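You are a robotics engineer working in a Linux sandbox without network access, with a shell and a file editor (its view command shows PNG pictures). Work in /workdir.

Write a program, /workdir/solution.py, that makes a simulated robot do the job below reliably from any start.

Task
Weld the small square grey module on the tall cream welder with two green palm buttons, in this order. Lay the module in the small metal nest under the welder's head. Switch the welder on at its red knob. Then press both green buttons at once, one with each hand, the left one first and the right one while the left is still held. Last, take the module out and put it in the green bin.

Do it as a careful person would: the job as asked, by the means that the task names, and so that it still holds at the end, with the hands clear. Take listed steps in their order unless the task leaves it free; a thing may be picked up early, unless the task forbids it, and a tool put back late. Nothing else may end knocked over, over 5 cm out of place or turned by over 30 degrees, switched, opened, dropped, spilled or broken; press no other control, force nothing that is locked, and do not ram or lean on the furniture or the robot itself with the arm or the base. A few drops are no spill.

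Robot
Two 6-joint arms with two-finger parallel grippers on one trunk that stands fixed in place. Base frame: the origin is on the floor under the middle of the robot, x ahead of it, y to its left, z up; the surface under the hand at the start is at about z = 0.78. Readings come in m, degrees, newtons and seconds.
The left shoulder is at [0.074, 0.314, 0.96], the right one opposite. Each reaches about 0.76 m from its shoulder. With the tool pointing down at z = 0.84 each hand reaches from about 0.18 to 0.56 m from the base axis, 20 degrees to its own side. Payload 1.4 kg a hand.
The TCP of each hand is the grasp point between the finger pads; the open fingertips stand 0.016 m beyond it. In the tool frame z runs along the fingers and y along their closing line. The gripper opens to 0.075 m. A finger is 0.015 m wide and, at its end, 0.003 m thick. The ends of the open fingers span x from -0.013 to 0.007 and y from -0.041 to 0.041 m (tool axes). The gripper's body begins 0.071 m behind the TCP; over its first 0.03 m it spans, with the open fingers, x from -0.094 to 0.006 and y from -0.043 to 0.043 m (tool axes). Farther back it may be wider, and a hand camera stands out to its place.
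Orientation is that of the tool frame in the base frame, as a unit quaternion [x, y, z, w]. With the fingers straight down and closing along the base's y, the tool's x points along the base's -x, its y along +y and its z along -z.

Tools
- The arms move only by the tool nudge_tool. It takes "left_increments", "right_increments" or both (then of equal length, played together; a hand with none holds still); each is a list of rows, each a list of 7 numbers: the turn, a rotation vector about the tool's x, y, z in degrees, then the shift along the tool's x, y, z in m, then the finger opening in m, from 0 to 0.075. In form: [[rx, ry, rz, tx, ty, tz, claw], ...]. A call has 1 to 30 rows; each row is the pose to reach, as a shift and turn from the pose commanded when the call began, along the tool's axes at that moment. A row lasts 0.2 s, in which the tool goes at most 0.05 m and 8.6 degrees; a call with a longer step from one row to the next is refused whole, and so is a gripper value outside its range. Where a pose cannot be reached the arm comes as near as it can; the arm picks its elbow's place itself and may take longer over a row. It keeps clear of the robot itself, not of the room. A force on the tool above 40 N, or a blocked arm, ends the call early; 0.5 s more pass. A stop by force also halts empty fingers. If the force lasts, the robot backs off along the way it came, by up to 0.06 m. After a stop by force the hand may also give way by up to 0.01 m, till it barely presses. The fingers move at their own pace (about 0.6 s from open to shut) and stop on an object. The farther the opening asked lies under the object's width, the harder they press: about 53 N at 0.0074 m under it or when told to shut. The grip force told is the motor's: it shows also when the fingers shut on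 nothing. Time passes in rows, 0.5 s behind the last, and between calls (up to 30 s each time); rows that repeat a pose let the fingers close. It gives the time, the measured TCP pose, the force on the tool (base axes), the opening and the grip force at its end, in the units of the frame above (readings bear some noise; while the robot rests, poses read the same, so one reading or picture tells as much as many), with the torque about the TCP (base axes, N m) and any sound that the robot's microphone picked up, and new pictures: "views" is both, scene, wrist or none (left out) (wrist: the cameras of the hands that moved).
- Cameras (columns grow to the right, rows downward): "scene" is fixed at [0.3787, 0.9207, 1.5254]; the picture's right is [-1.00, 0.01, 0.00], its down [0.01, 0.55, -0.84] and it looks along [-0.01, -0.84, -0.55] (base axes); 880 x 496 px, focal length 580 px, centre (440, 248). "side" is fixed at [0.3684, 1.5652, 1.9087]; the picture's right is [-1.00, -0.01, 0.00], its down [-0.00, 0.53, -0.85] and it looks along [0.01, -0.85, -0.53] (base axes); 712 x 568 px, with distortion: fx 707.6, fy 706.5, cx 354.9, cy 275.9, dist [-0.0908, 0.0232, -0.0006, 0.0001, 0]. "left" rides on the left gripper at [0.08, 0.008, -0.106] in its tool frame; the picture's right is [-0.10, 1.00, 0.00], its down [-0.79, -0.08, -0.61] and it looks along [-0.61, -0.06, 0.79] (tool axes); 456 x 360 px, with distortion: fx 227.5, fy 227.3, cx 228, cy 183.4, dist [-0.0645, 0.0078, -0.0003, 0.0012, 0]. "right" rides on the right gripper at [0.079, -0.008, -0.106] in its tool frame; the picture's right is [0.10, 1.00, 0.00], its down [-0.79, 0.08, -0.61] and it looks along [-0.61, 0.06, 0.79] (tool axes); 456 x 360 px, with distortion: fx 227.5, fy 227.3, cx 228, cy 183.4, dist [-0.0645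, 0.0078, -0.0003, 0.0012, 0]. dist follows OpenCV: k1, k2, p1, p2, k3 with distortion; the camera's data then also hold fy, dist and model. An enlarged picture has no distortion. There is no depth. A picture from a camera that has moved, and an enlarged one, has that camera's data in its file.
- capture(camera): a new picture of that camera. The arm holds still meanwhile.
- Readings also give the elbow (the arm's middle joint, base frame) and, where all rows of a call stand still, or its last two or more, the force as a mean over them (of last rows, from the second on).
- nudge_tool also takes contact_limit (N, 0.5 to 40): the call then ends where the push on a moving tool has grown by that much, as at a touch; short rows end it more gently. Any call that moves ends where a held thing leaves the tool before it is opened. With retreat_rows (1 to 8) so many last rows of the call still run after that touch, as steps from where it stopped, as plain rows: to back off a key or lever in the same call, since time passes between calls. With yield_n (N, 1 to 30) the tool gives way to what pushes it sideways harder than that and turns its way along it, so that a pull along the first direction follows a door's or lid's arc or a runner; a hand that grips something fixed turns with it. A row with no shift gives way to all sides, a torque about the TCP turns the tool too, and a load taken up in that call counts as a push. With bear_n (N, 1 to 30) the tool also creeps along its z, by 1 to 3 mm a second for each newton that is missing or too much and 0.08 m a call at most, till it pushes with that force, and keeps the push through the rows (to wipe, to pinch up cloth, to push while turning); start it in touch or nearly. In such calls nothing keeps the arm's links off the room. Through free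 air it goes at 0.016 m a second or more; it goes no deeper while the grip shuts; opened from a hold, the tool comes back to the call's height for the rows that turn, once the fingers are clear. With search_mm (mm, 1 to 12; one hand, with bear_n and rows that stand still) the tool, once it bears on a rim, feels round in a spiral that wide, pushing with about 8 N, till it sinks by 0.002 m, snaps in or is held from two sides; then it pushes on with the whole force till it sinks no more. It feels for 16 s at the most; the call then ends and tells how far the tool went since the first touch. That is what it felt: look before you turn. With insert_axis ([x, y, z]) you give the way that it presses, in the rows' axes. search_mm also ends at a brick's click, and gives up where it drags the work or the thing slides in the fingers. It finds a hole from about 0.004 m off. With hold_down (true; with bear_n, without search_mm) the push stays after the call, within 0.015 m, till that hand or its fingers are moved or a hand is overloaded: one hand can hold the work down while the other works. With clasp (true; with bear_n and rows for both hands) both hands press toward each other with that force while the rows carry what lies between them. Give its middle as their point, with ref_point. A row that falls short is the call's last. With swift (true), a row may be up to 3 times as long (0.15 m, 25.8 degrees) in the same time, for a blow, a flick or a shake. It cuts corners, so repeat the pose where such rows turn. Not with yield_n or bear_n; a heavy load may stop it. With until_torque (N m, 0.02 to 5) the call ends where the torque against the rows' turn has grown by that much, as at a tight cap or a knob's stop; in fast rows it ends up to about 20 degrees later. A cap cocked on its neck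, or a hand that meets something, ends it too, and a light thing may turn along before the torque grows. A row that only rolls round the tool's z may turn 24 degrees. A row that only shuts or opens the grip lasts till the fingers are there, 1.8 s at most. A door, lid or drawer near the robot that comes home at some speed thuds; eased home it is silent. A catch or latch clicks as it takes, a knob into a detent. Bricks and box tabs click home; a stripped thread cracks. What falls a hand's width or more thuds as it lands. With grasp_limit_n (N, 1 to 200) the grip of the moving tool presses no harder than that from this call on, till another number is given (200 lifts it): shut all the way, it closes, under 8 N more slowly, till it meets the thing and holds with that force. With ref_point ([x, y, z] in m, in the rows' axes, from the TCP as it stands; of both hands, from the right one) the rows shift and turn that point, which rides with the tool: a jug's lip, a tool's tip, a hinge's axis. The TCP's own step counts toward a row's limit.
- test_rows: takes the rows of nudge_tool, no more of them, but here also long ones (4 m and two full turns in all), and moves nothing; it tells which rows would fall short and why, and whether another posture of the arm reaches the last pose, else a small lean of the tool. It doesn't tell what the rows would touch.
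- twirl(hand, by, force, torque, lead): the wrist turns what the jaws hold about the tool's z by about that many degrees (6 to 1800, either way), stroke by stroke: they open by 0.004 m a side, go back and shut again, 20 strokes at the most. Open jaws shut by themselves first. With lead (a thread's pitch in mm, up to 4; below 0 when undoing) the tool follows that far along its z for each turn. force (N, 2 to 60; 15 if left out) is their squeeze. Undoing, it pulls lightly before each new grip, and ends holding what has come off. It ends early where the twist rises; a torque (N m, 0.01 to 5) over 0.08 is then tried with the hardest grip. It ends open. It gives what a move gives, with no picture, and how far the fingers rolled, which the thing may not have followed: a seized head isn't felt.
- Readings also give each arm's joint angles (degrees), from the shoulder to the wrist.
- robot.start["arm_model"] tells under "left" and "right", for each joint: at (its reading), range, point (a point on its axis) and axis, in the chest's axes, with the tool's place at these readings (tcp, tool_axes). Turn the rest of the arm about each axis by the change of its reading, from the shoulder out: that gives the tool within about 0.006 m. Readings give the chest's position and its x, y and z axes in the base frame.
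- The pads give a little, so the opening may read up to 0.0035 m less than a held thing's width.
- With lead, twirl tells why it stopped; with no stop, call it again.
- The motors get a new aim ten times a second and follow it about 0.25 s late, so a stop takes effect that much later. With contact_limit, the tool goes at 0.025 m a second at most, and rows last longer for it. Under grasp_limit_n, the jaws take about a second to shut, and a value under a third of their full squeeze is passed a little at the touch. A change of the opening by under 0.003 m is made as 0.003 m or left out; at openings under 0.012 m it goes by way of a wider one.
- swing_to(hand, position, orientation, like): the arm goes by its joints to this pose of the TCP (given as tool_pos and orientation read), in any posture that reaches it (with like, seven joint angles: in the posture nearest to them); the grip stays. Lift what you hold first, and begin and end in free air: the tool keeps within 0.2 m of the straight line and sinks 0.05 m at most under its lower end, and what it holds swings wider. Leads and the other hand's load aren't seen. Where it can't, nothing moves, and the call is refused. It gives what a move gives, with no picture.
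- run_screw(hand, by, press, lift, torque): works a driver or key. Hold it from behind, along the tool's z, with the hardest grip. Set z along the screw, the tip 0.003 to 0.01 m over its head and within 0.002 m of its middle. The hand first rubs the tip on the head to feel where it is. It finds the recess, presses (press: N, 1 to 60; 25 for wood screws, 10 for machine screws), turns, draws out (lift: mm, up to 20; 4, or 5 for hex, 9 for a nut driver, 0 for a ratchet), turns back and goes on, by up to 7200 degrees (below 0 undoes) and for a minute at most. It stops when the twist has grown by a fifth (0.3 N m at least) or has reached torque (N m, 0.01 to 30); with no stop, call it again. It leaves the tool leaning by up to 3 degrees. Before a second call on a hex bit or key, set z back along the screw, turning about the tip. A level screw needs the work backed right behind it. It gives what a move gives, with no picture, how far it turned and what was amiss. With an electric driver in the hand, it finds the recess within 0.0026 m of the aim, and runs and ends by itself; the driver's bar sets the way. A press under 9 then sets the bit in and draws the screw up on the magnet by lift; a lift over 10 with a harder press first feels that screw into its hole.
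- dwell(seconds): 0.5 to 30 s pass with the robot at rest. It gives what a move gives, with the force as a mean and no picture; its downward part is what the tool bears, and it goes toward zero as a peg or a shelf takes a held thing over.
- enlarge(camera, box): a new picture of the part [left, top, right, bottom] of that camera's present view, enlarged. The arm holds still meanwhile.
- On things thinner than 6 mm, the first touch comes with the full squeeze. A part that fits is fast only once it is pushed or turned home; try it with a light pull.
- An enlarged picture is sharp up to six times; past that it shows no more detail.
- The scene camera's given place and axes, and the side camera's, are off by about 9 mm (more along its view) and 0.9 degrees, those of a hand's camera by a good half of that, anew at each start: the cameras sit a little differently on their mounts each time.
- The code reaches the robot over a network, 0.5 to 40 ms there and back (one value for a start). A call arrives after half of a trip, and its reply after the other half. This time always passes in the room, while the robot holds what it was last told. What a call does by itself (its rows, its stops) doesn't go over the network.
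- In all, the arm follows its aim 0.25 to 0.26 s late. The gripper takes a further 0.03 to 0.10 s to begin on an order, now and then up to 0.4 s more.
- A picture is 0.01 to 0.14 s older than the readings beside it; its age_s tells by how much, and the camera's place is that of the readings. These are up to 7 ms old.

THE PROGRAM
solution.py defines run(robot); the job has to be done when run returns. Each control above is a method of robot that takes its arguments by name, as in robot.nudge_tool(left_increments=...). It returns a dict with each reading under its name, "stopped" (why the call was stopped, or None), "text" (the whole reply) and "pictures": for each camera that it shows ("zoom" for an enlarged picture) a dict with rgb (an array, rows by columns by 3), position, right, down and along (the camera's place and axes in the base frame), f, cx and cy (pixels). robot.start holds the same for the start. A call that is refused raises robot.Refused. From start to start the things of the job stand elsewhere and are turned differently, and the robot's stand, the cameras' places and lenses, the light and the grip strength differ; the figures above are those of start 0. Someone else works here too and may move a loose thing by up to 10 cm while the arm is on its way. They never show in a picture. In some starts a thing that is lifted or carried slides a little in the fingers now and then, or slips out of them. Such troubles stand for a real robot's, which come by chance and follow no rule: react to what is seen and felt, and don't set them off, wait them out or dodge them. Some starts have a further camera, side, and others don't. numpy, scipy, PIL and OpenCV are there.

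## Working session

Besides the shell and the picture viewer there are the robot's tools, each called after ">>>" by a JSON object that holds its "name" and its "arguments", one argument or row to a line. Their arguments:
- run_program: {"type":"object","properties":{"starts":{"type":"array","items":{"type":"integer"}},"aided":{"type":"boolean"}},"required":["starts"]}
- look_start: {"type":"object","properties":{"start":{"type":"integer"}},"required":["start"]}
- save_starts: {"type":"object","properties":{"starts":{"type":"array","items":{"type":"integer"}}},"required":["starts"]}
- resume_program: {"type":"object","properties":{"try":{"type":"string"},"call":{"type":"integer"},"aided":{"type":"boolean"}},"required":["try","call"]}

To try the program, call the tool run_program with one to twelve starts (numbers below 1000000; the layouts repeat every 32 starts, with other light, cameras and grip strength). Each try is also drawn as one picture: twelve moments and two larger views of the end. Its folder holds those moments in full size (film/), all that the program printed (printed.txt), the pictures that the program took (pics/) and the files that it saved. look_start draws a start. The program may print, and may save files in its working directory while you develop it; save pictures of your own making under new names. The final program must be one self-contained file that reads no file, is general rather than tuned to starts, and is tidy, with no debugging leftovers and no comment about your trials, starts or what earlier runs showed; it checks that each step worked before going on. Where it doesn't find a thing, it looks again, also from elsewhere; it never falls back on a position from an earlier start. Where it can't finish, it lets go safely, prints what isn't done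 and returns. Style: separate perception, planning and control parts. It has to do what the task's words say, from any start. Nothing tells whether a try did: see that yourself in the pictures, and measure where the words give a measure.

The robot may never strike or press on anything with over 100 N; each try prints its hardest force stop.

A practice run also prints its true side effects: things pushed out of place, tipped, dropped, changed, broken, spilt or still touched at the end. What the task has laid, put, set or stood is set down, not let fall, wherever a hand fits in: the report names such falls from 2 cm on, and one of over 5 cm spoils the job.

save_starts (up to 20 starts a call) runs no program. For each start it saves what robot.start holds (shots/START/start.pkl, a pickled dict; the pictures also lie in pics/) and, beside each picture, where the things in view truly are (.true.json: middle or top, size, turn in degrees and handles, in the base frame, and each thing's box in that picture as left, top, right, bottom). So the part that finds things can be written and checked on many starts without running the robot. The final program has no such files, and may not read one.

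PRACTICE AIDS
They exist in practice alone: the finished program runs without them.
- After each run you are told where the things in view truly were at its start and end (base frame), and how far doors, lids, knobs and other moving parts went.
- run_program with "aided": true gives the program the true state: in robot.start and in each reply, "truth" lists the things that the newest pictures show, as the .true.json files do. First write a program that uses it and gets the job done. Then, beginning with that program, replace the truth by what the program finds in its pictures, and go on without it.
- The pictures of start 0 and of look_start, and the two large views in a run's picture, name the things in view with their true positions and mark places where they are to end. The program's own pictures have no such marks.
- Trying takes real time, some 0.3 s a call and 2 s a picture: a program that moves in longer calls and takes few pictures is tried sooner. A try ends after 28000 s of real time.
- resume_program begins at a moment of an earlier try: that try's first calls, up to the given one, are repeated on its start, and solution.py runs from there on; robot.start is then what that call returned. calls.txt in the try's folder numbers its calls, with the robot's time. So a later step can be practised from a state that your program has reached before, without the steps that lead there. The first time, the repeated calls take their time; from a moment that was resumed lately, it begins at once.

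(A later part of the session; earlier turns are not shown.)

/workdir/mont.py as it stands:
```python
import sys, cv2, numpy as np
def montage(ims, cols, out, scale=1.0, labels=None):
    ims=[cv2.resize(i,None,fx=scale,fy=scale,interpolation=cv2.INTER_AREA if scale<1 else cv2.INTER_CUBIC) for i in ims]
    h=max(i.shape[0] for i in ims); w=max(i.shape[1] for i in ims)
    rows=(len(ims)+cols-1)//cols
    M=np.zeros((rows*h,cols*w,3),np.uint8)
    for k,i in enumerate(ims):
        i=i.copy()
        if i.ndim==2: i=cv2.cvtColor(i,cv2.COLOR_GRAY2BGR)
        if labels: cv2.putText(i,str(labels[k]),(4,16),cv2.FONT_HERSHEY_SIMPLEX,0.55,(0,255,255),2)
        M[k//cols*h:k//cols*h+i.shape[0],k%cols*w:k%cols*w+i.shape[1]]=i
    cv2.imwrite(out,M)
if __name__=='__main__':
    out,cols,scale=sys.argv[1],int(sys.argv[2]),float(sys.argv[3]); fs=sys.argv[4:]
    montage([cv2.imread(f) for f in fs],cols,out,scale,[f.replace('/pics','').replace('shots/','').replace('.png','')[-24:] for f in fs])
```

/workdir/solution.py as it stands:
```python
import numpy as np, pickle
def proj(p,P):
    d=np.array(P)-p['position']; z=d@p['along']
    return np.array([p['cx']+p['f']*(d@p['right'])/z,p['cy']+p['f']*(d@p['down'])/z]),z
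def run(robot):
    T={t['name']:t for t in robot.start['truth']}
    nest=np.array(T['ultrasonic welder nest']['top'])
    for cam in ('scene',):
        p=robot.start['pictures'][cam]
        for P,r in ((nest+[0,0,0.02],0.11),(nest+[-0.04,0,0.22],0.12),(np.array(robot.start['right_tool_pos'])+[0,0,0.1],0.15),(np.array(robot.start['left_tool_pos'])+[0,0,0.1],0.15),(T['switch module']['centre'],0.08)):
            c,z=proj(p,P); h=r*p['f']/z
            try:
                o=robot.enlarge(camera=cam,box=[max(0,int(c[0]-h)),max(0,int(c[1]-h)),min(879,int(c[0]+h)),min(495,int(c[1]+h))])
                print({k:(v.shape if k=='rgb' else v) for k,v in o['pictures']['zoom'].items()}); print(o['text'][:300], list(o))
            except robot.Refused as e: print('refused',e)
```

>>> {"name": "run_program", "arguments": {
  "starts": [1,9,6],
  "aided": true
}}

```text
start 1: the program ran to its end; ended at 0 s after 5 calls; force stops 0; side effects: none; picture: runs/003_start1/film.png
truly, at the start (base frame, m): switch module middle [0.587, 0.342, 0.79], turned -106.0 degrees; ultrasonic welder nest top [0.69, 0.05, 0.825], turned -90.0 degrees; ultrasonic welder power switch middle [0.639, 0.05, 1.07], turned to -0.0 degrees (shut 0.0, open 90.0); ultrasonic welder left palm button middle [0.64, 0.165, 0.822], slid to -0.0 (shut 0.0, open 0.004); ultrasonic welder right palm button middle [0.64, -0.065, 0.822], slid to -0.0 (shut 0.0, open 0.004); parts bin middle [0.644, -0.261, 0.81], turned 170.0 degrees; insulating tape middle [0.59, 0.475, 0.789], turned 0.0 degrees
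truly, at the end (base frame, m): switch module middle [0.587, 0.342, 0.79], turned -106.0 degrees; ultrasonic welder nest top [0.69, 0.05, 0.825], turned -90.0 degrees; ultrasonic welder power switch middle [0.639, 0.05, 1.07], turned to -0.0 degrees (shut 0.0, open 90.0); ultrasonic welder left palm button middle [0.64, 0.165, 0.822], slid to -0.0 (shut 0.0, open 0.004); ultrasonic welder right palm button middle [0.64, -0.065, 0.822], slid to -0.0 (shut 0.0, open 0.004); parts bin middle [0.644, -0.261, 0.81], turned 170.0 degrees; insulating tape middle [0.59, 0.475, 0.789], turned 0.0 degrees
truly, parts that move: ultrasonic welder power switch turns from 0 (shut) to 90 (open) degrees: -0 at the start, -0 to -0 on the way, -0 at the end; ultrasonic welder left palm button slides from 0 (shut) to 4 (open) mm: -0 at the start, -0 to -0 on the way, -0 at the end; ultrasonic welder right palm button slides from 0 (shut) to 4 (open) mm: -0 at the start, -0 to -0 on the way, -0 at the end
{'position': array([ 0.6435, -0.6884,  1.5829]), 'right': array([0.975 , 0.2221, 0.    ]), 'down': array([ 0.1487, -0.6529, -0.7427]), 'along': array([-0.1649,  0.7241, -0.6697]), 'f': 2300.9, 'cx': -27.4, 'cy': 85.8, 'age_s': 0.026, 'rgb': (496, 880, 3)}
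4.77 times; it has an f, cx and cy of its own ['stopped', 'text', '4.77 times; it has an f, cx and cy of its own', 'truth', 'pictures']
{'position': array([ 0.6435, -0.6884,  1.5829]), 'right': array([0.975 , 0.2221, 0.    ]), 'down': array([ 0.1487, -0.6529, -0.7427]), 'along': array([-0.1649,  0.7241, -0.6697]), 'f': 1855.0, 'cx': 88.2, 'cy': 419.1, 'age_s': 0.043, 'rgb': (496, 880, 3)}
3.85 times; it has an f, cx and cy of its own ['stopped', 'text', '3.85 times; it has an f, cx and cy of its own', 'truth', 'pictures']
{'position': array([ 0.6435, -0.6884,  1.5829]), 'right': array([0.975 , 0.2221, 0.    ]), 'down': array([ 0.1487, -0.6529, -0.7427]), 'along': array([-0.1649,  0.7241, -0.6697]), 'f': 1196.5, 'cx': 696.7, 'cy': -9.9, 'age_s': 0.036, 'rgb': (496, 880, 3)}
2.48 times; it has an f, cx and cy of its own ['stopped', 'text', '2.48 times; it has an f, cx and cy of its own', 'truth', 'pictures']
{'position': array([ 0.6435, -0.6884,  1.5829]), 'right': array([0.975 , 0.2221, 0.    ]), 'down': array([ 0.1487, -0.6529, -0.7427]), 'along': array([-0.1649,  0.7241, -0.6697]), 'f': 2215.7, 'cx': 515.8, 'cy': 927.7, 'age_s': 0.052, 'rgb': (496, 880, 3)}
4.59 times; it has an f, cx and cy of its own ['stopped', 'text', '4.59 times; it has an f, cx and cy of its own', 'truth', 'pictures']
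{'position': array([ 0.6435, -0.6884,  1.5829]), 'right': array([0.975 , 0.2221, 0.    ]), 'down': array([ 0.1487, -0.6529, -0.7427]), 'along': array([-0.1649,  0.7241, -0.6697]), 'f': 3988.2, 'cx': -97.3, 'cy': 537.3, 'age_s': 0.035, 'rgb': (496, 880, 3)}
8.27 times; it has an f, cx and cy of its own ['stopped', 'text', '8.27 times; it has an f, cx and cy of its own', 'truth', 'pictures']

start 9: the program ran to its end; ended at 0 s after 5 calls; force stops 0; side effects: none; picture: runs/003_start9/film.png
truly, at the start (base frame, m): switch module middle [0.671, 0.304, 0.79], turned 36.0 degrees; ultrasonic welder nest top [0.69, 0.05, 0.825], turned -90.0 degrees; ultrasonic welder power switch middle [0.639, 0.05, 1.07], turned to -0.0 degrees (shut 0.0, open 90.0); ultrasonic welder left palm button middle [0.64, 0.165, 0.822], slid to -0.0 (shut 0.0, open 0.004); ultrasonic welder right palm button middle [0.64, -0.065, 0.822], slid to -0.0 (shut 0.0, open 0.004); parts bin middle [0.689, -0.236, 0.81], turned 119.0 degrees; insulating tape middle [0.66, 0.41, 0.789], turned 0.0 degrees; ultrasonic welder tool middle [0.69, 0.05, 0.91], slid to -0.0 (shut 0.0, open 0.012); ultrasonic welder ram middle [0.69, 0.05, 1.008], slid to -0.0 (shut 0.0, open 0.06)
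truly, at the end (base frame, m): switch module middle [0.671, 0.304, 0.79], turned 36.0 degrees; ultrasonic welder nest top [0.69, 0.05, 0.825], turned -90.0 degrees; ultrasonic welder power switch middle [0.639, 0.05, 1.07], turned to -0.0 degrees (shut 0.0, open 90.0); ultrasonic welder left palm button middle [0.64, 0.165, 0.822], slid to -0.0 (shut 0.0, open 0.004); ultrasonic welder right palm button middle [0.64, -0.065, 0.822], slid to -0.0 (shut 0.0, open 0.004); parts bin middle [0.689, -0.236, 0.81], turned 119.0 degrees; insulating tape middle [0.66, 0.41, 0.789], turned 0.0 degrees; ultrasonic welder tool middle [0.69, 0.05, 0.91], slid to -0.0 (shut 0.0, open 0.012); ultrasonic welder ram middle [0.69, 0.05, 1.008], slid to -0.0 (shut 0.0, open 0.06)
truly, parts that move: ultrasonic welder power switch turns from 0 (shut) to 90 (open) degrees: -0 at the start, -0 to -0 on the way, -0 at the end; ultrasonic welder left palm button slides from 0 (shut) to 4 (open) mm: -0 at the start, -0 to -0 on the way, -0 at the end; ultrasonic welder right palm button slides from 0 (shut) to 4 (open) mm: -0 at the start, -0 to -0 on the way, -0 at the end; ultrasonic welder tool slides from 0 (shut) to 12 (open) mm: -0 at the start, -0 to -0 on the way, -0 at the end; ultrasonic welder ram slides from 0 (shut) to 60 (open) mm: -0 at the start, -0 to -0 on the way, -0 at the end
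{'position': array([0.2077, 0.4732, 1.747 ]), 'right': array([-0.803, -0.596,  0.   ]), 'down': array([-0.4812,  0.6483, -0.5901]), 'along': array([ 0.3517, -0.4738, -0.8074]), 'f': 2479.8, 'cx': 746.1, 'cy': 192.1, 'age_s': 0.105, 'rgb': (496, 880, 3)}
4.47 times; it has an f, cx and cy of its own ['stopped', 'text', '4.47 times; it has an f, cx and cy of its own', 'truth', 'pictures']
{'position': array([0.2077, 0.4732, 1.747 ]), 'right': array([-0.803, -0.596,  0.   ]), 'down': array([-0.4812,  0.6483, -0.5901]), 'along': array([ 0.3517, -0.4738, -0.8074]), 'f': 1898.3, 'cx': 653.8, 'cy': 400.2, 'age_s': 0.115, 'rgb': (496, 880, 3)}
3.42 times; it has an f, cx and cy of its own ['stopped', 'text', '3.42 times; it has an f, cx and cy of its own', 'truth', 'pictures']
{'position': array([0.2077, 0.4732, 1.747 ]), 'right': array([-0.803, -0.596,  0.   ]), 'down': array([-0.4812,  0.6483, -0.5901]), 'along': array([ 0.3517, -0.4738, -0.8074]), 'f': 1731.2, 'cx': -70.0, 'cy': 486.6, 'age_s': 0.112, 'rgb': (496, 880, 3)}
3.12 times; it has an f, cx and cy of its own ['stopped', 'text', '3.12 times; it has an f, cx and cy of its own', 'truth', 'pictures']
{'position': array([0.2077, 0.4732, 1.747 ]), 'right': array([-0.803, -0.596,  0.   ]), 'down': array([-0.4812,  0.6483, -0.5901]), 'along': array([ 0.3517, -0.4738, -0.8074]), 'f': 1555.1, 'cx': 543.7, 'cy': -196.2, 'age_s': 0.099, 'rgb': (496, 880, 3)}
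2.80 times; it has an f, cx and cy of its own ['stopped', 'text', '2.80 times; it has an f, cx and cy of its own', 'truth', 'pictures']
{'position': array([0.2077, 0.4732, 1.747 ]), 'right': array([-0.803, -0.596,  0.   ]), 'down': array([-0.4812,  0.6483, -0.5901]), 'along': array([ 0.3517, -0.4738, -0.8074]), 'f': 3163.8, 'cx': 1286.6, 'cy': -473.2, 'age_s': 0.109, 'rgb': (496, 880, 3)}
5.70 times; it has an f, cx and cy of its own ['stopped', 'text', '5.70 times; it has an f, cx and cy of its own', 'truth', 'pictures']

start 6: the program ran to its end; ended at 0 s after 5 calls; force stops 0; side effects: none; picture: runs/003_start6/film.png
truly, at the start (base frame, m): switch module middle [0.535, 0.188, 0.79], turned 62.0 degrees; ultrasonic welder nest top [0.69, 0.1, 0.825], turned -90.0 degrees; ultrasonic welder power switch middle [0.639, 0.1, 1.07], turned to -0.0 degrees (shut 0.0, open 90.0); ultrasonic welder left palm button middle [0.64, 0.215, 0.822], slid to -0.0 (shut 0.0, open 0.004); ultrasonic welder right palm button middle [0.64, -0.015, 0.822], slid to -0.0 (shut 0.0, open 0.004); parts bin middle [0.589, -0.207, 0.81], turned 17.0 degrees; insulating tape middle [0.59, 0.373, 0.789], turned 0.0 degrees; ultrasonic welder tool middle [0.69, 0.1, 0.91], slid to -0.0 (shut 0.0, open 0.012); ultrasonic welder ram middle [0.69, 0.1, 1.008], slid to -0.0 (shut 0.0, open 0.06); cross screwdriver middle [0.65, -0.63, 0.795], turned 15.0 degrees
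truly, at the end (base frame, m): switch module middle [0.535, 0.188, 0.79], turned 62.0 degrees; ultrasonic welder nest top [0.69, 0.1, 0.825], turned -90.0 degrees; ultrasonic welder power switch middle [0.639, 0.1, 1.07], turned to -0.0 degrees (shut 0.0, open 90.0); ultrasonic welder left palm button middle [0.64, 0.215, 0.822], slid to -0.0 (shut 0.0, open 0.004); ultrasonic welder right palm button middle [0.64, -0.015, 0.822], slid to -0.0 (shut 0.0, open 0.004); parts bin middle [0.589, -0.207, 0.81], turned 17.0 degrees; insulating tape middle [0.59, 0.373, 0.789], turned 0.0 degrees; ultrasonic welder tool middle [0.69, 0.1, 0.91], slid to -0.0 (shut 0.0, open 0.012); ultrasonic welder ram middle [0.69, 0.1, 1.008], slid to -0.0 (shut 0.0, open 0.06); cross screwdriver middle [0.65, -0.63, 0.795], turned 15.0 degrees
truly, parts that move: ultrasonic welder power switch turns from 0 (shut) to 90 (open) degrees: -0 at the start, -0 to -0 on the way, -0 at the end; ultrasonic welder left palm button slides from 0 (shut) to 4 (open) mm: -0 at the start, -0 to -0 on the way, -0 at the end; ultrasonic welder right palm button slides from 0 (shut) to 4 (open) mm: -0 at the start, -0 to -0 on the way, -0 at the end; ultrasonic welder tool slides from 0 (shut) to 12 (open) mm: -0 at the start, -0 to -0 on the way, -0 at the end; ultrasonic welder ram slides from 0 (shut) to 60 (open) mm: -0 at the start, -0 to -0 on the way, -0 at the end
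{'position': array([ 0.2858, -0.4739,  1.6824]), 'right': array([ 0.9422, -0.3352,  0.    ]), 'down': array([-0.2504, -0.704 , -0.6646]), 'along': array([ 0.2227,  0.6261, -0.7472]), 'f': 2425.0, 'cx': 17.6, 'cy': 135.6, 'age_s': 0.043, 'rgb': (496, 880, 3)}
3.88 times; it has an f, cx and cy of its own ['stopped', 'text', '3.88 times; it has an f, cx and cy of its own', 'truth', 'pictures']
{'position': array([ 0.2858, -0.4739,  1.6824]), 'right': array([ 0.9422, -0.3352,  0.    ]), 'down': array([-0.2504, -0.704 , -0.6646]), 'along': array([ 0.2227,  0.6261, -0.7472]), 'f': 1892.7, 'cx': 130.0, 'cy': 396.2, 'age_s': 0.03, 'rgb': (496, 880, 3)}
3.02 times; it has an f, cx and cy of its own ['stopped', 'text', '3.02 times; it has an f, cx and cy of its own', 'truth', 'pictures']
{'position': array([ 0.2858, -0.4739,  1.6824]), 'right': array([ 0.9422, -0.3352,  0.    ]), 'down': array([-0.2504, -0.704 , -0.6646]), 'along': array([ 0.2227,  0.6261, -0.7472]), 'f': 1918.9, 'cx': 315.8, 'cy': -264.4, 'age_s': 0.026, 'rgb': (496, 880, 3)}
3.07 times; it has an f, cx and cy of its own ['stopped', 'text', '3.07 times; it has an f, cx and cy of its own', 'truth', 'pictures']
{'position': array([ 0.2858, -0.4739,  1.6824]), 'right': array([ 0.9422, -0.3352,  0.    ]), 'down': array([-0.2504, -0.704 , -0.6646]), 'along': array([ 0.2227,  0.6261, -0.7472]), 'f': 1705.5, 'cx': 696.2, 'cy': 430.6, 'age_s': 0.036, 'rgb': (496, 880, 3)}
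2.73 times; it has an f, cx and cy of its own ['stopped', 'text', '2.73 times; it has an f, cx and cy of its own', 'truth', 'pictures']
{'position': array([ 0.2858, -0.4739,  1.6824]), 'right': array([ 0.9422, -0.3352,  0.    ]), 'down': array([-0.2504, -0.704 , -0.6646]), 'along': array([ 0.2227,  0.6261, -0.7472]), 'f': 3527.3, 'cx': 400.5, 'cy': 50.7, 'age_s': 0.033, 'rgb': (496, 880, 3)}
5.64 times; it has an f, cx and cy of its own ['stopped', 'text', '5.64 times; it has an f, cx and cy of its own', 'truth', 'pictures']
```

```bash
cd /workdir; ls runs/003_start1 runs/003_start1/pics; python3 mont.py tmp/a.png 2 1 runs/003_start1/pics/00[1-4]*zoom.png runs/003_start6/pics/00[1-4]*zoom.png;  python3 mont.py tmp/b.png 2 1 runs/003_start9/pics/00[1235]*zoom.png
```

```text
runs/003_start1:
calls.txt
film
film.png
pics
printed.txt
solution.py

runs/003_start1/pics:
000_left.json
000_left.png
000_right.json
000_right.png
000_scene.json
000_scene.png
000_side.json
000_side.png
001_zoom.json
001_zoom.png
002_zoom.json
002_zoom.png
003_zoom.json
003_zoom.png
004_zoom.json
004_zoom.png
005_zoom.json
005_zoom.png
```

View /workdir/tmp/a.png

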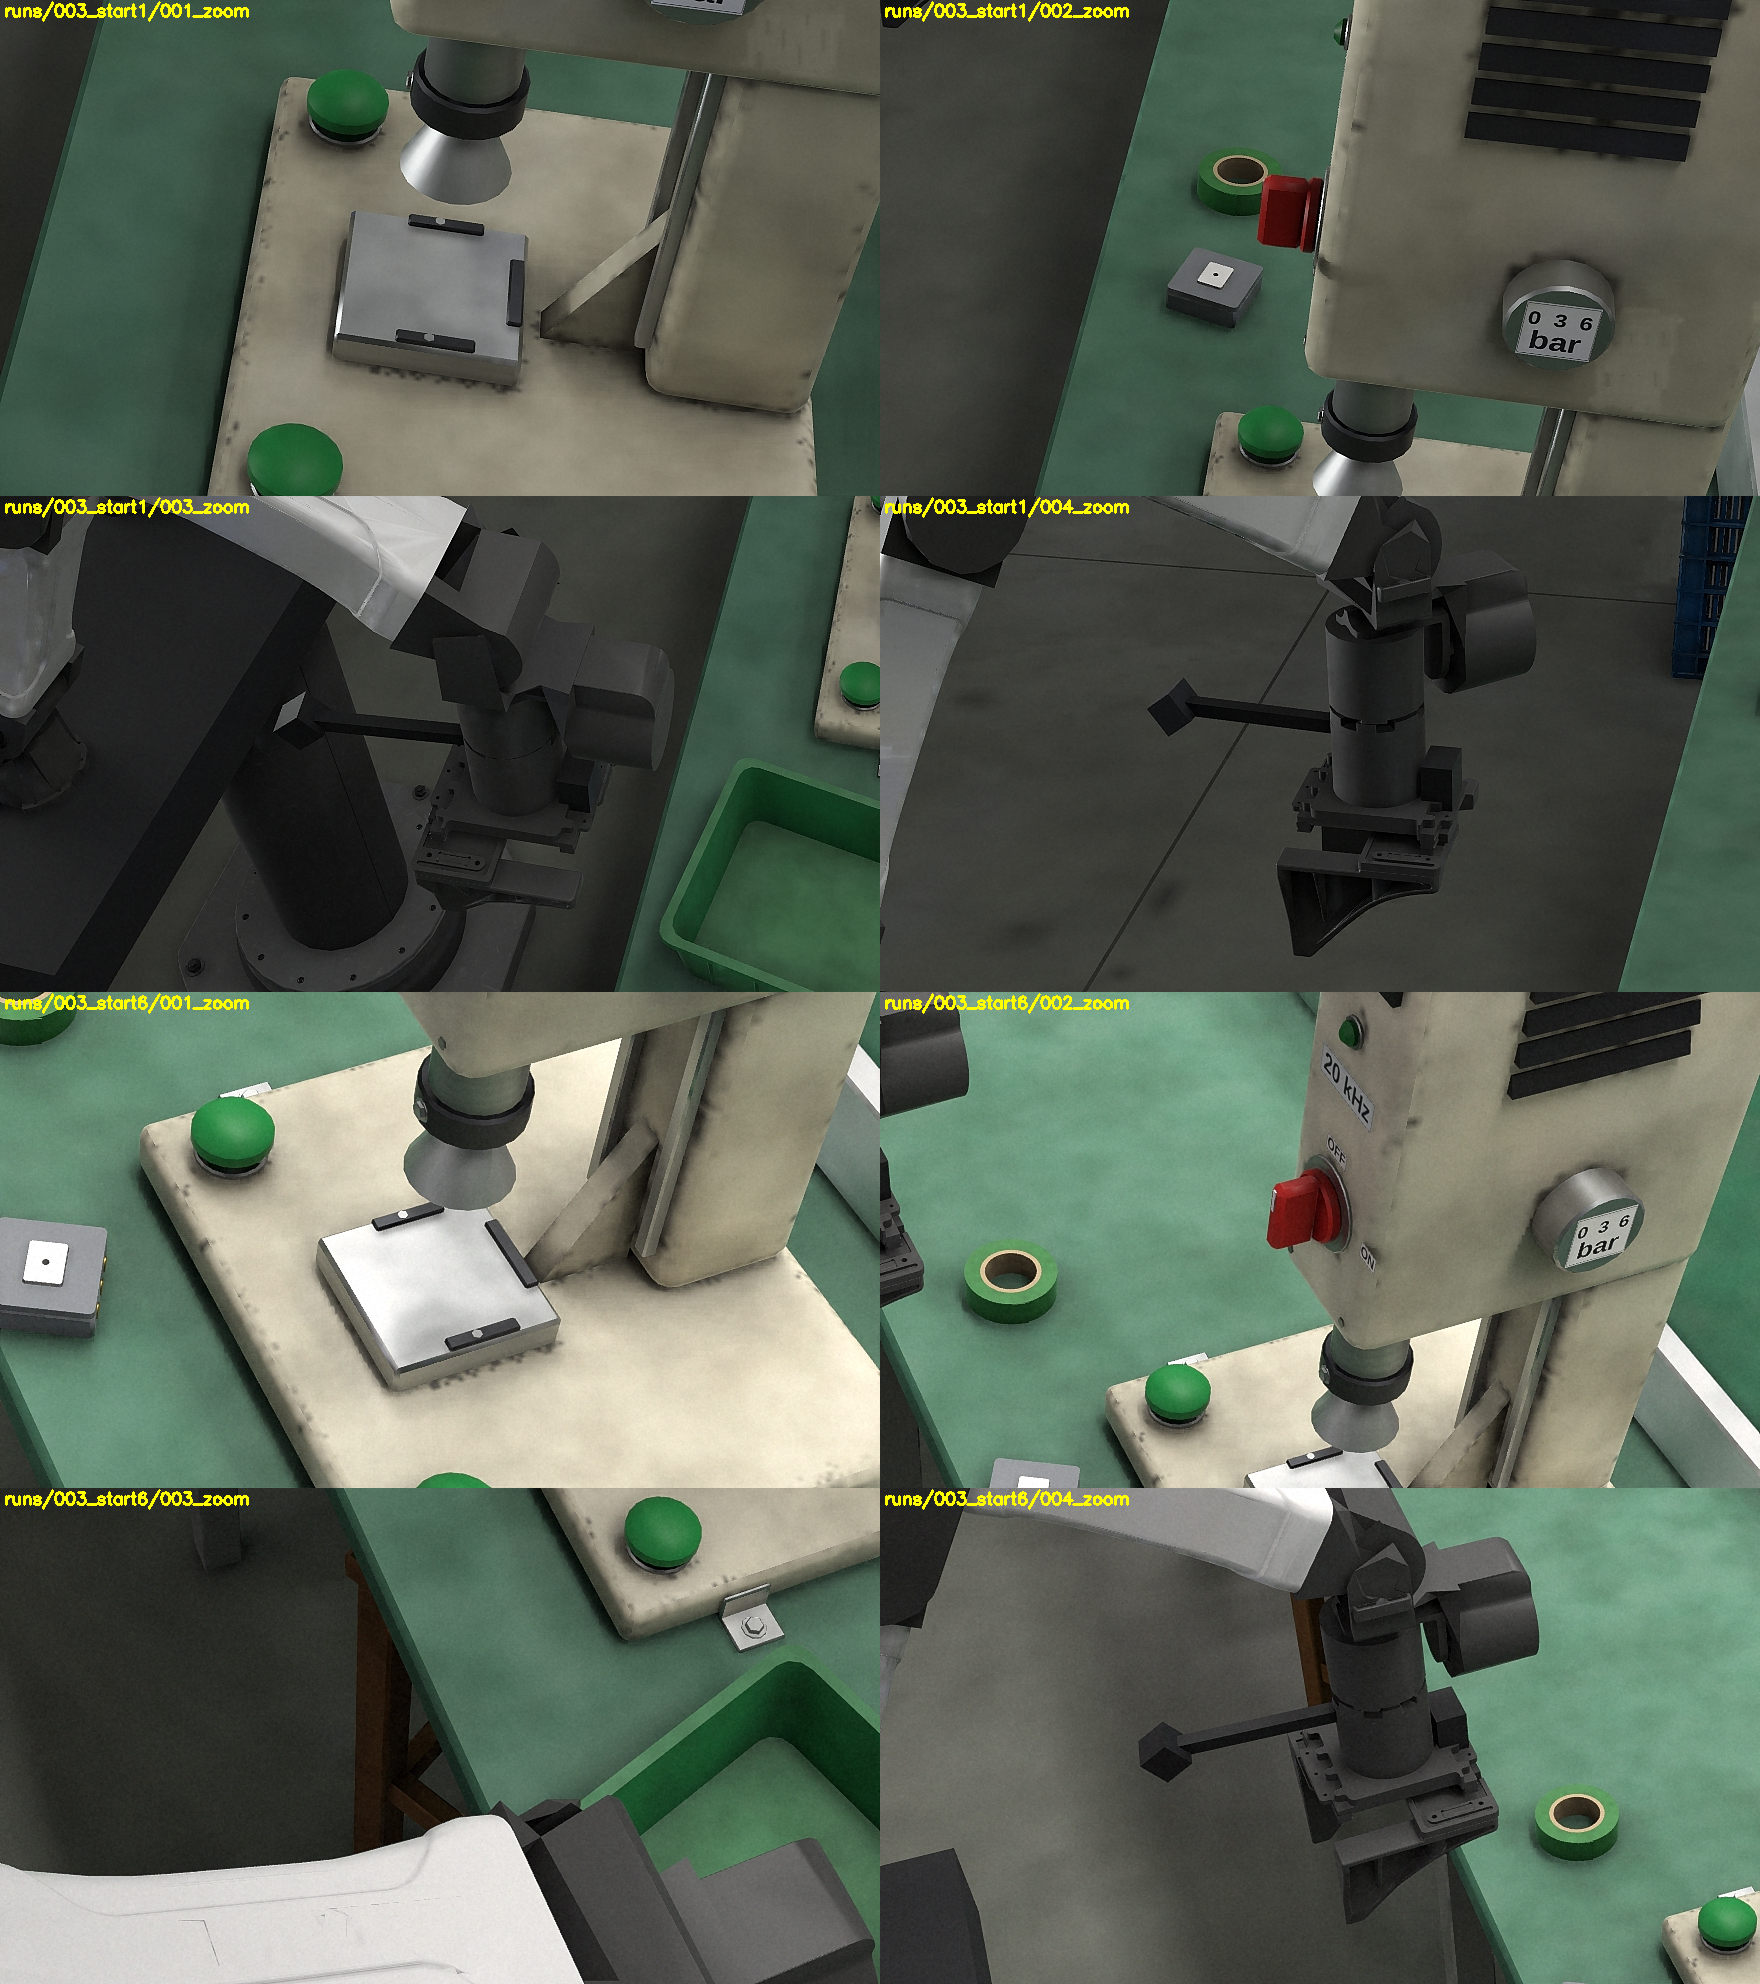

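View /workdir/tmp/b.png

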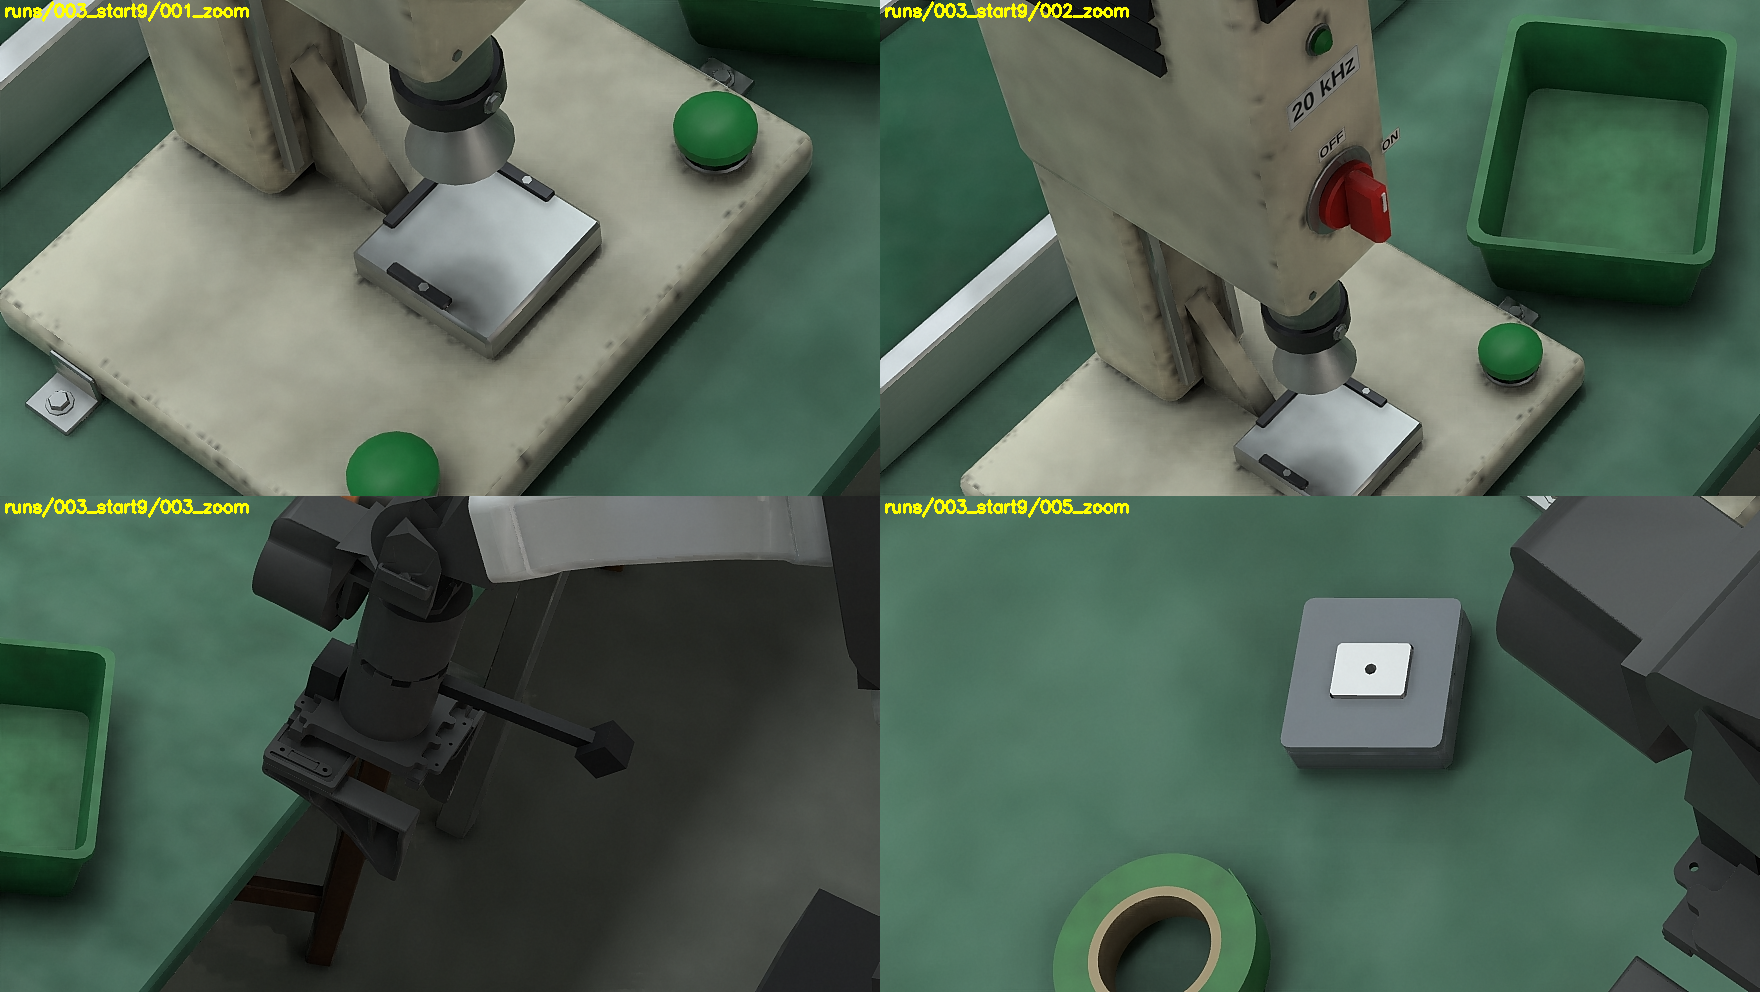

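```bash
cd /workdir; cat > lib.py <<'E'
import numpy as np, cv2, pickle, json
from scipy.spatial.transform import Rotation as Rot
from scipy.optimize import least_squares
np.set_printoptions(precision=4, suppress=True, linewidth=200)
def pose(R=None,p=None):
    T=np.eye(4)
    if R is not None: T[:3,:3]=R
    if p is not None: T[:3,3]=p
    return T
def rv(v): return Rot.from_rotvec(v).as_matrix()
def tool_R(yaw,tilt,roll=0):
    return Rot.from_euler('ZY',[yaw,180-tilt],degrees=True).as_matrix()@rv([0,0,np.radians(roll)])
def proj(p,P):
    d=np.array(P)-p['position']; z=d@p['along']
    return np.stack([p['cx']+p['f']*(d@p['right'])/z,p['cy']+p['f']*(d@p['down'])/z],-1),z
class Kin:
    J=[0,1,3,4,5,6]
    def __init__(s,m,chest):
        s.at=np.radians(m['at'])[s.J]; s.rng=np.radians(m['range'])[s.J]
        s.pt=np.array(m['point'])[s.J]+chest; s.ax=np.array(m['axis'])[s.J]; s.ax/=np.linalg.norm(s.ax,axis=1)[:,None]
        s.T0=pose(Rot.from_matrix(np.array(m['tool_axes']).T).as_matrix(),np.array(m['tcp'])+chest)
    def frames(s,q):
        T=np.eye(4); out=[]
        for i in range(6):
            R=cv2.Rodrigues(s.ax[i]*(q[i]-s.at[i]))[0]; T=T@pose(R,s.pt[i]-R@s.pt[i]); out.append(T)
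        return out
    def fk(s,q): return s.frames(q)[-1]@s.T0
    def ik(s,T,q=None):
        q=s.at.copy() if q is None else q.copy()
        for _ in range(60):
            F=s.frames(q); C=F[-1]@s.T0
            e=np.r_[T[:3,3]-C[:3,3],0.2*cv2.Rodrigues(T[:3,:3]@C[:3,:3].T)[0].ravel()]
            if np.linalg.norm(e)<1e-4: break
            Jm=np.zeros((6,6))
            for i in range(6):
                a=F[i][:3,:3]@s.ax[i]; o=F[i][:3,:3]@s.pt[i]+F[i][:3,3]
                Jm[:3,i]=np.cross(a,C[:3,3]-o); Jm[3:,i]=0.2*a
            dq=Jm.T@np.linalg.solve(Jm@Jm.T+1e-4*np.eye(6),e)
            dq*=min(1,0.3/np.abs(dq).max())
            q=np.clip(q+dq,s.rng[:,0],s.rng[:,1])
        return q,np.linalg.norm(e)
def read(o,h): return pose(Rot.from_quat(o[h+'_orientation']).as_matrix(),o[h+'_tool_pos'])
class Arm:
    def __init__(s,robot,h):
        s.r=robot; s.h=h; s.o=robot.start; s.cmd=read(s.o,h); s.w=s.o[h+'_grip_width']
    @property
    def T(s): return read(s.o,s.h)
    def go(s,T,w=None,step=0.04,turn=7,hold=0,**kw):
        if w is not None: s.w=w
        D=np.linalg.inv(s.cmd)@T; r=Rot.from_matrix(D[:3,:3]).as_rotvec(degrees=True)
        n=max(1,int(np.ceil(max(np.linalg.norm(D[:3,3])/step,np.linalg.norm(r)/turn))))
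        m=min(n,30-hold)
        rows=[[*map(float,r*k/n),*map(float,D[:3,3]*k/n),s.w] for k in range(1,m+1)]
        rows+=[rows[-1]]*hold
        s.o=s.r.nudge_tool(**{s.h+'_increments':rows},**kw)
        s.cmd=s.cmd@pose(rv(np.radians(rows[-1][:3])),rows[-1][3:6])
        if s.o['stopped']:
            print('STOP',s.o['text']); s.cmd=s.T
        elif m<n: return s.go(T,w,step,turn,hold,**kw)
        E=np.linalg.inv(T)@s.T
        print(s.h,'t',s.o['t'],'pos',s.T[:3,3],'err mm',(s.T[:3,3]-T[:3,3])*1e3,'deg',Rot.from_matrix(E[:3,:3]).as_rotvec(degrees=True).round(2),'F',s.o[s.h+'_wrist_force'],'q',s.o[s.h+'_joint angles'],'w',s.o[s.h+'_grip_width'],s.o[s.h+'_grasp_force'])
        return s.o
def zoom(robot,cam,P,r):
    p=robot.start['pictures'][cam]; c,z=proj(p,P); h=r*p['f']/z; H,W=p['rgb'].shape[:2]
    return robot.enlarge(camera=cam,box=[max(0,int(c[0]-h)),max(0,int(c[1]-h)),min(W-1,int(c[0]+h)),min(H-1,int(c[1]+h))])['pictures']['zoom']
E
cat > k1.py <<'E'
from lib import *
s=pickle.load(open('shots/0/start.pkl','rb'))
K={h:Kin(s['arm_model'][h],np.array(s['chest position'])) for h in('left','right')}
for h in K:
  for nest in ([.59,.1],[.69,0],[.69,.1],[.64,-.05],[.64,.25]):
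    for name,T in (('place45',pose(tool_R(0,45),[nest[0]-.015,nest[1],.835])),('place65',pose(tool_R(0,65),[nest[0]-.015,nest[1],.835])),('knob',pose(tool_R(0,90),[nest[0]-.055,nest[1],1.07])),('knob90',pose(tool_R(0,90,90),[nest[0]-.055,nest[1],1.07]))):
        q,e=K[h].ik(T); print(h,nest,name,np.degrees(q).round(),round(e,4))
E
python3 k1.py
cat > exp.py <<'E'
def run(robot):
    A=Arm(robot,'right'); cam=robot.start['pictures']['scene']
    log=[]
    P=np.array([0.35,-0.3,1.0])
    v=P-cam['position']; v/=np.linalg.norm(v)
    z=np.cross(v,[0,1,0]);z=np.array([0.6,0,-0.8]); z-=v*(z@v); z/=np.linalg.norm(z)
    R=np.c_[np.cross(v,z),v,z]
    A.go(pose(A.cmd[:3,:3],P))
    for RR,w in ((R,0.052),(R@rv([0,0,np.pi/2]),0.052),(R@rv([0,0,np.pi/2]),0.0),(R@rv([0,0,-np.pi/2]),0.075)):
        o=A.go(pose(RR,P),w=w,hold=3)
        print(o['text'])
        p=zoom(robot,'scene',P+RR@[-0.03,0,-0.09],0.14)
        p2=zoom(robot,'scene',P+RR@[-0.02,0,-0.03],0.07)
        p3=robot.capture(camera='right')['pictures']['right']
        log.append((A.T,p,p2,p3,o))
    print(robot.test_rows(right_increments=[[0,0,0,0,0,0.1,0.05],[0,0,0,0,0,0.7,0.05]]))
    pickle.dump(log,open('log.pkl','wb'))
E
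cat lib.py exp.py > solution.py
```

```text
left [0.59, 0.1] place45 [ 25.  43.  88.   7. 107.  18.] 0.0
left [0.59, 0.1] place65 [ 28.  40. 109. -32. 115.  12.] 0.0
left [0.59, 0.1] knob [ 33.  10. 119. -39. 123.  -0.] 0.0001
left [0.59, 0.1] knob90 [ 38.  20. 117. -47. 128. -90.] 0.0
left [0.69, 0] place45 [ 30.  78.  22.  37. 110.  21.] 0.0232
left [0.69, 0] place65 [ 32.  68.  55.  -3. 119.  15.] 0.0001
left [0.69, 0] knob [ 36.  39.  77. -25. 126.   0.] 0.0
left [0.69, 0] knob90 [ 40.  48.  71. -29. 130. -90.] 0.0
left [0.69, 0.1] place45 [ 21.  67.  42.  28. 104.  15.] 0.0
left [0.69, 0.1] place65 [ 22.  56.  78. -18. 110.  10.] 0.0
left [0.69, 0.1] knob [ 26.  27.  95. -32. 116.   0.] 0.0
left [0.69, 0.1] knob90 [ 31.  35.  93. -38. 121. -90.] 0.0001
left [0.64, -0.05] place45 [ 36.  86.   5.  49. 114.  27.] 0.0135
left [0.64, -0.05] place65 [ 39.  64.  61.  -4. 125.  19.] 0.0
left [0.64, -0.05] knob [ 44.  38.  79. -26. 134.  -0.] 0.0001
left [0.64, -0.05] knob90 [ 48.  48.  71. -29. 138. -90.] 0.0001
left [0.64, 0.25] place45 [ 6. 44. 86.  5. 94.  4.] 0.0
left [0.64, 0.25] place65 [  7.  41. 109. -35.  96.   3.] 0.0
left [0.64, 0.25] knob [  8.   9. 120. -39.  98.   0.] 0.0
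left [0.64, 0.25] knob90 [ 15.  15. 123. -49. 105. -90.] 0.0
right [0.59, 0.1] place45 [ 43.  77.  22.  44. 119.  33.] 0.0108
right [0.59, 0.1] place65 [ 46.  64.  61.  -1. 131.  24.] 0.0
right [0.59, 0.1] knob [ 52.  39.  77. -26. 142.  -0.] 0.0
right [0.59, 0.1] knob90 [ 49.  34.  95. -39. 139.  90.] 0.0
right [0.69, 0] place45 [ 30.  88.   2.  47. 110.  21.] 0.0226
right [0.69, 0] place65 [ 32.  68.  54.  -3. 119.  15.] 0.0
right [0.69, 0] knob [ 36.  39.  76. -25. 126.  -0.] 0.0
right [0.69, 0] knob90 [ 32.  37.  91. -38. 122.  90.] 0.0
right [0.69, 0.1] place45 [ 37.  89.   2.  43. 114.  26.] 0.0661
right [0.69, 0.1] place65 [ 40.  85.  19.  15. 125.  18.] 0.0253
right [0.69, 0.1] knob [ 44.  59.  41. -10. 134.  -0.] 0.0001
right [0.69, 0.1] knob90 [ 41.  50.  67. -27. 131.  90.] 0.0
right [0.64, -0.05] place45 [ 28.  59.  58.  21. 109.  20.] 0.0
right [0.64, -0.05] place65 [ 30.  52.  87. -20. 117.  14.] 0.0
right [0.64, -0.05] knob [ 35.  24. 100. -34. 125.  -0.] 0.0
right [0.64, -0.05] knob90 [ 30.  23. 112. -45. 120.  90.] 0.0
right [0.64, 0.25] place45 [ 49.  88.   7.  40. 120.  34.] 0.1222
right [0.64, 0.25] place65 [ 51.  86.  20.  13. 132.  24.] 0.0877
right [0.64, 0.25] knob [ 57.  71.  23.  -7. 143.  -2.] 0.0592
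right [0.64, 0.25] knob90 [ 54.  74.  24.  -8. 144.  89.] 0.0209
```

>>> {"name": "run_program", "arguments": {
  "starts": [1],
  "aided": true
}}

```text
start 1: the program crashed; ended at 0 s after 1 calls; force stops 0; side effects: none; picture: runs/004_start1/film.png
truly, at the start (base frame, m): switch module middle [0.587, 0.342, 0.79], turned -106.0 degrees; ultrasonic welder nest top [0.69, 0.05, 0.825], turned -90.0 degrees; ultrasonic welder power switch middle [0.639, 0.05, 1.07], turned to -0.0 degrees (shut 0.0, open 90.0); ultrasonic welder left palm button middle [0.64, 0.165, 0.822], slid to -0.0 (shut 0.0, open 0.004); ultrasonic welder right palm button middle [0.64, -0.065, 0.822], slid to -0.0 (shut 0.0, open 0.004); parts bin middle [0.644, -0.261, 0.81], turned 170.0 degrees; insulating tape middle [0.59, 0.475, 0.789], turned 0.0 degrees
truly, at the end (base frame, m): switch module middle [0.587, 0.342, 0.79], turned -106.0 degrees; ultrasonic welder nest top [0.69, 0.05, 0.825], turned -90.0 degrees; ultrasonic welder power switch middle [0.639, 0.05, 1.07], turned to -0.0 degrees (shut 0.0, open 90.0); ultrasonic welder left palm button middle [0.64, 0.165, 0.822], slid to -0.0 (shut 0.0, open 0.004); ultrasonic welder right palm button middle [0.64, -0.065, 0.822], slid to -0.0 (shut 0.0, open 0.004); parts bin middle [0.644, -0.261, 0.81], turned 170.0 degrees; insulating tape middle [0.59, 0.475, 0.789], turned 0.0 degrees
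truly, parts that move: ultrasonic welder power switch turns from 0 (shut) to 90 (open) degrees: -0 at the start, -0 to -0 on the way, -0 at the end; ultrasonic welder left palm button slides from 0 (shut) to 4 (open) mm: -0 at the start, -0 to -0 on the way, -0 at the end; ultrasonic welder right palm button slides from 0 (shut) to 4 (open) mm: -0 at the start, -0 to -0 on the way, -0 at the end
Traceback (most recent call last):
  File "solution.py", line 73, in run
    A.go(pose(A.cmd[:3,:3],P))
    ~~~~^^^^^^^^^^^^^^^^^^^^^^
  File "solution.py", line 55, in go
    s.o=s.r.nudge_tool(**{s.h+'_increments':rows},**kw)
        ~~~~~~~~~~~~~~^^^^^^^^^^^^^^^^^^^^^^^^^^^^^^^^^
Refused: 0.0751 is not a number from 0 to 0.075
```

```bash
cd /workdir; sed -i "s/s.w=s.o\[h+'_grip_width'\]/s.w=0.075/" lib.py; cat lib.py exp.py > solution.py
```

```text
(no output)
```

>>> {"name": "run_program", "arguments": {
  "starts": [1],
  "aided": true
}}

```text
start 1: the program ran to its end; ended at 16 s after 18 calls; force stops 0; side effects: none; picture: runs/005_start1/film.png
truly, at the start (base frame, m): switch module middle [0.587, 0.342, 0.79], turned -106.0 degrees; ultrasonic welder nest top [0.69, 0.05, 0.825], turned -90.0 degrees; ultrasonic welder power switch middle [0.639, 0.05, 1.07], turned to -0.0 degrees (shut 0.0, open 90.0); ultrasonic welder left palm button middle [0.64, 0.165, 0.822], slid to -0.0 (shut 0.0, open 0.004); ultrasonic welder right palm button middle [0.64, -0.065, 0.822], slid to -0.0 (shut 0.0, open 0.004); parts bin middle [0.644, -0.261, 0.81], turned 170.0 degrees; insulating tape middle [0.59, 0.475, 0.789], turned 0.0 degrees
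truly, at the end (base frame, m): switch module middle [0.587, 0.342, 0.79], turned -106.0 degrees; ultrasonic welder nest top [0.69, 0.05, 0.825], turned -90.0 degrees; ultrasonic welder power switch middle [0.639, 0.05, 1.07], turned to -0.0 degrees (shut 0.0, open 90.0); ultrasonic welder left palm button middle [0.64, 0.165, 0.822], slid to -0.0 (shut 0.0, open 0.004); ultrasonic welder right palm button middle [0.64, -0.065, 0.822], slid to -0.0 (shut 0.0, open 0.004); parts bin middle [0.644, -0.261, 0.81], turned 170.0 degrees; insulating tape middle [0.59, 0.475, 0.789], turned 0.0 degrees
truly, parts that move: ultrasonic welder power switch turns from 0 (shut) to 90 (open) degrees: -0 at the start, -0 to -0 on the way, -0 at the end; ultrasonic welder left palm button slides from 0 (shut) to 4 (open) mm: -0 at the start, -0 to -0 on the way, -0 at the end; ultrasonic welder right palm button slides from 0 (shut) to 4 (open) mm: -0 at the start, -0 to -0 on the way, -0 at the end
.0751 0.0
t: 16.2
left_tool_pos: [0.317, 0.5464, 0.8865]
left_orientation: [-0.002, 1.0, 0.007, 0.001]
left_wrist_force: [-0.2, -0.5, 0.2]
left_torque: [-0.01, 0.01, 0.02]
left_grip_width: 0.0751
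left_grasp_force: 0.1
left_joint angles: [-39.2, 27.8, 0.0, 91.3, 60.3, 90.5, -38.9]
left_elbow: [0.1712, 0.3899, 1.193]
right_tool_pos: [0.3502, -0.2979, 1.0012]
right_orientation: [0.789, -0.39, 0.465, -0.095]
right_wrist_force: [2.1, 2.5, 1.2]
right_torque: [0.05, 0.02, 0.02]
right_grip_width: 0.0751
right_grasp_force: 0.0
right_joint angles: [25.5, -37.9, 0.0, 154.6, 14.1, 122.7, -117.2]
right_elbow: [-0.0681, -0.3611, 1.1678]
right hand out of reach, approached as far as the arm can: row 25 (row 25: joint 6 at its end (1 is at the shoulder); short by 0.002 m and 7.0 degrees)
right joints allow a turn about the tool's z of: [250.0, 0.0]
chest position: [0.0, 0.0001, 0.96]
chest axes: [[1.0, 0.0, 0.0], [0.0, 1.0, 0.0], [0.0, 0.0, 1.0]]
{'stopped': None, 'text': 'right hand would fall short: row 1, 2 (row 1: joint 6 at its end (1 is at the shoulder); short by 0.096 m and 0.0 degrees; no clear posture reaches the last pose from here)', 'right hand would fall short': 'row 1, 2 (row 1: joint 6 at its end (1 is at the shoulder); short by 0.096 m and 0.0 degrees; no clear posture reaches the last pose from here)', 'truth': [{'name': 'switch module', 'centre': [0.587, 0.342, 0.79], 'size': [0.052, 0.052, 0.02], 'yaw': -106.0, 'tilt': 0, 'foot_top_z': [0.78, 0.8]}, {'name': 'ultrasonic welder nest', 'top': [0.69, 0.05, 0.825], 'size': [0.058, 0.058], 'yaw': -90.0}, {'name': 'ultrasonic welder power switch', 'centre': [0.639, 0.05, 1.07], 'handles': [[0.632, 0.05, 1.07]], 'moves': 'turns', 'axis': [1.0, 0.0, 0.0], 'pivot': [0.652, 0.05, 1.07], 'now': -0.0, 'shut_open': [0.0, 90.0]}, {'name': 'ultrasonic welder left palm button', 'centre': [0.64, 0.165, 0.822], 'handles': [[0.64, 0.165, 0.834]], 'moves': 'slides', 'axis': [0.0, 0.0, -1.0], 'now': -0.0, 'shut_open': [0.0, 0.004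]}, {'name': 'ultrasonic welder right palm button', 'centre': [0.64, -0.065, 0.822], 'handles': [[0.64, -0.065, 0.834]], 'moves': 'slides', 'axis': [0.0, 0.0, -1.0], 'now': -0.0, 'shut_open': [0.0, 0.004]}, {'name': 'parts bin', 'centre': [0.644, -0.261, 0.81], 'size': [0.2, 0.15, 0.06], 'yaw': 170.0, 'tilt': 0, 'foot_top_z': [0.78, 0.84]}, {'name': 'insulating tape', 'centre': [0.59, 0.475, 0.789], 'size': [0.062, 0.062, 0.019], 'yaw': 0.0, 'tilt': 0, 'foot_top_z': [0.78, 0.799]}], 'pictures': {}}
```

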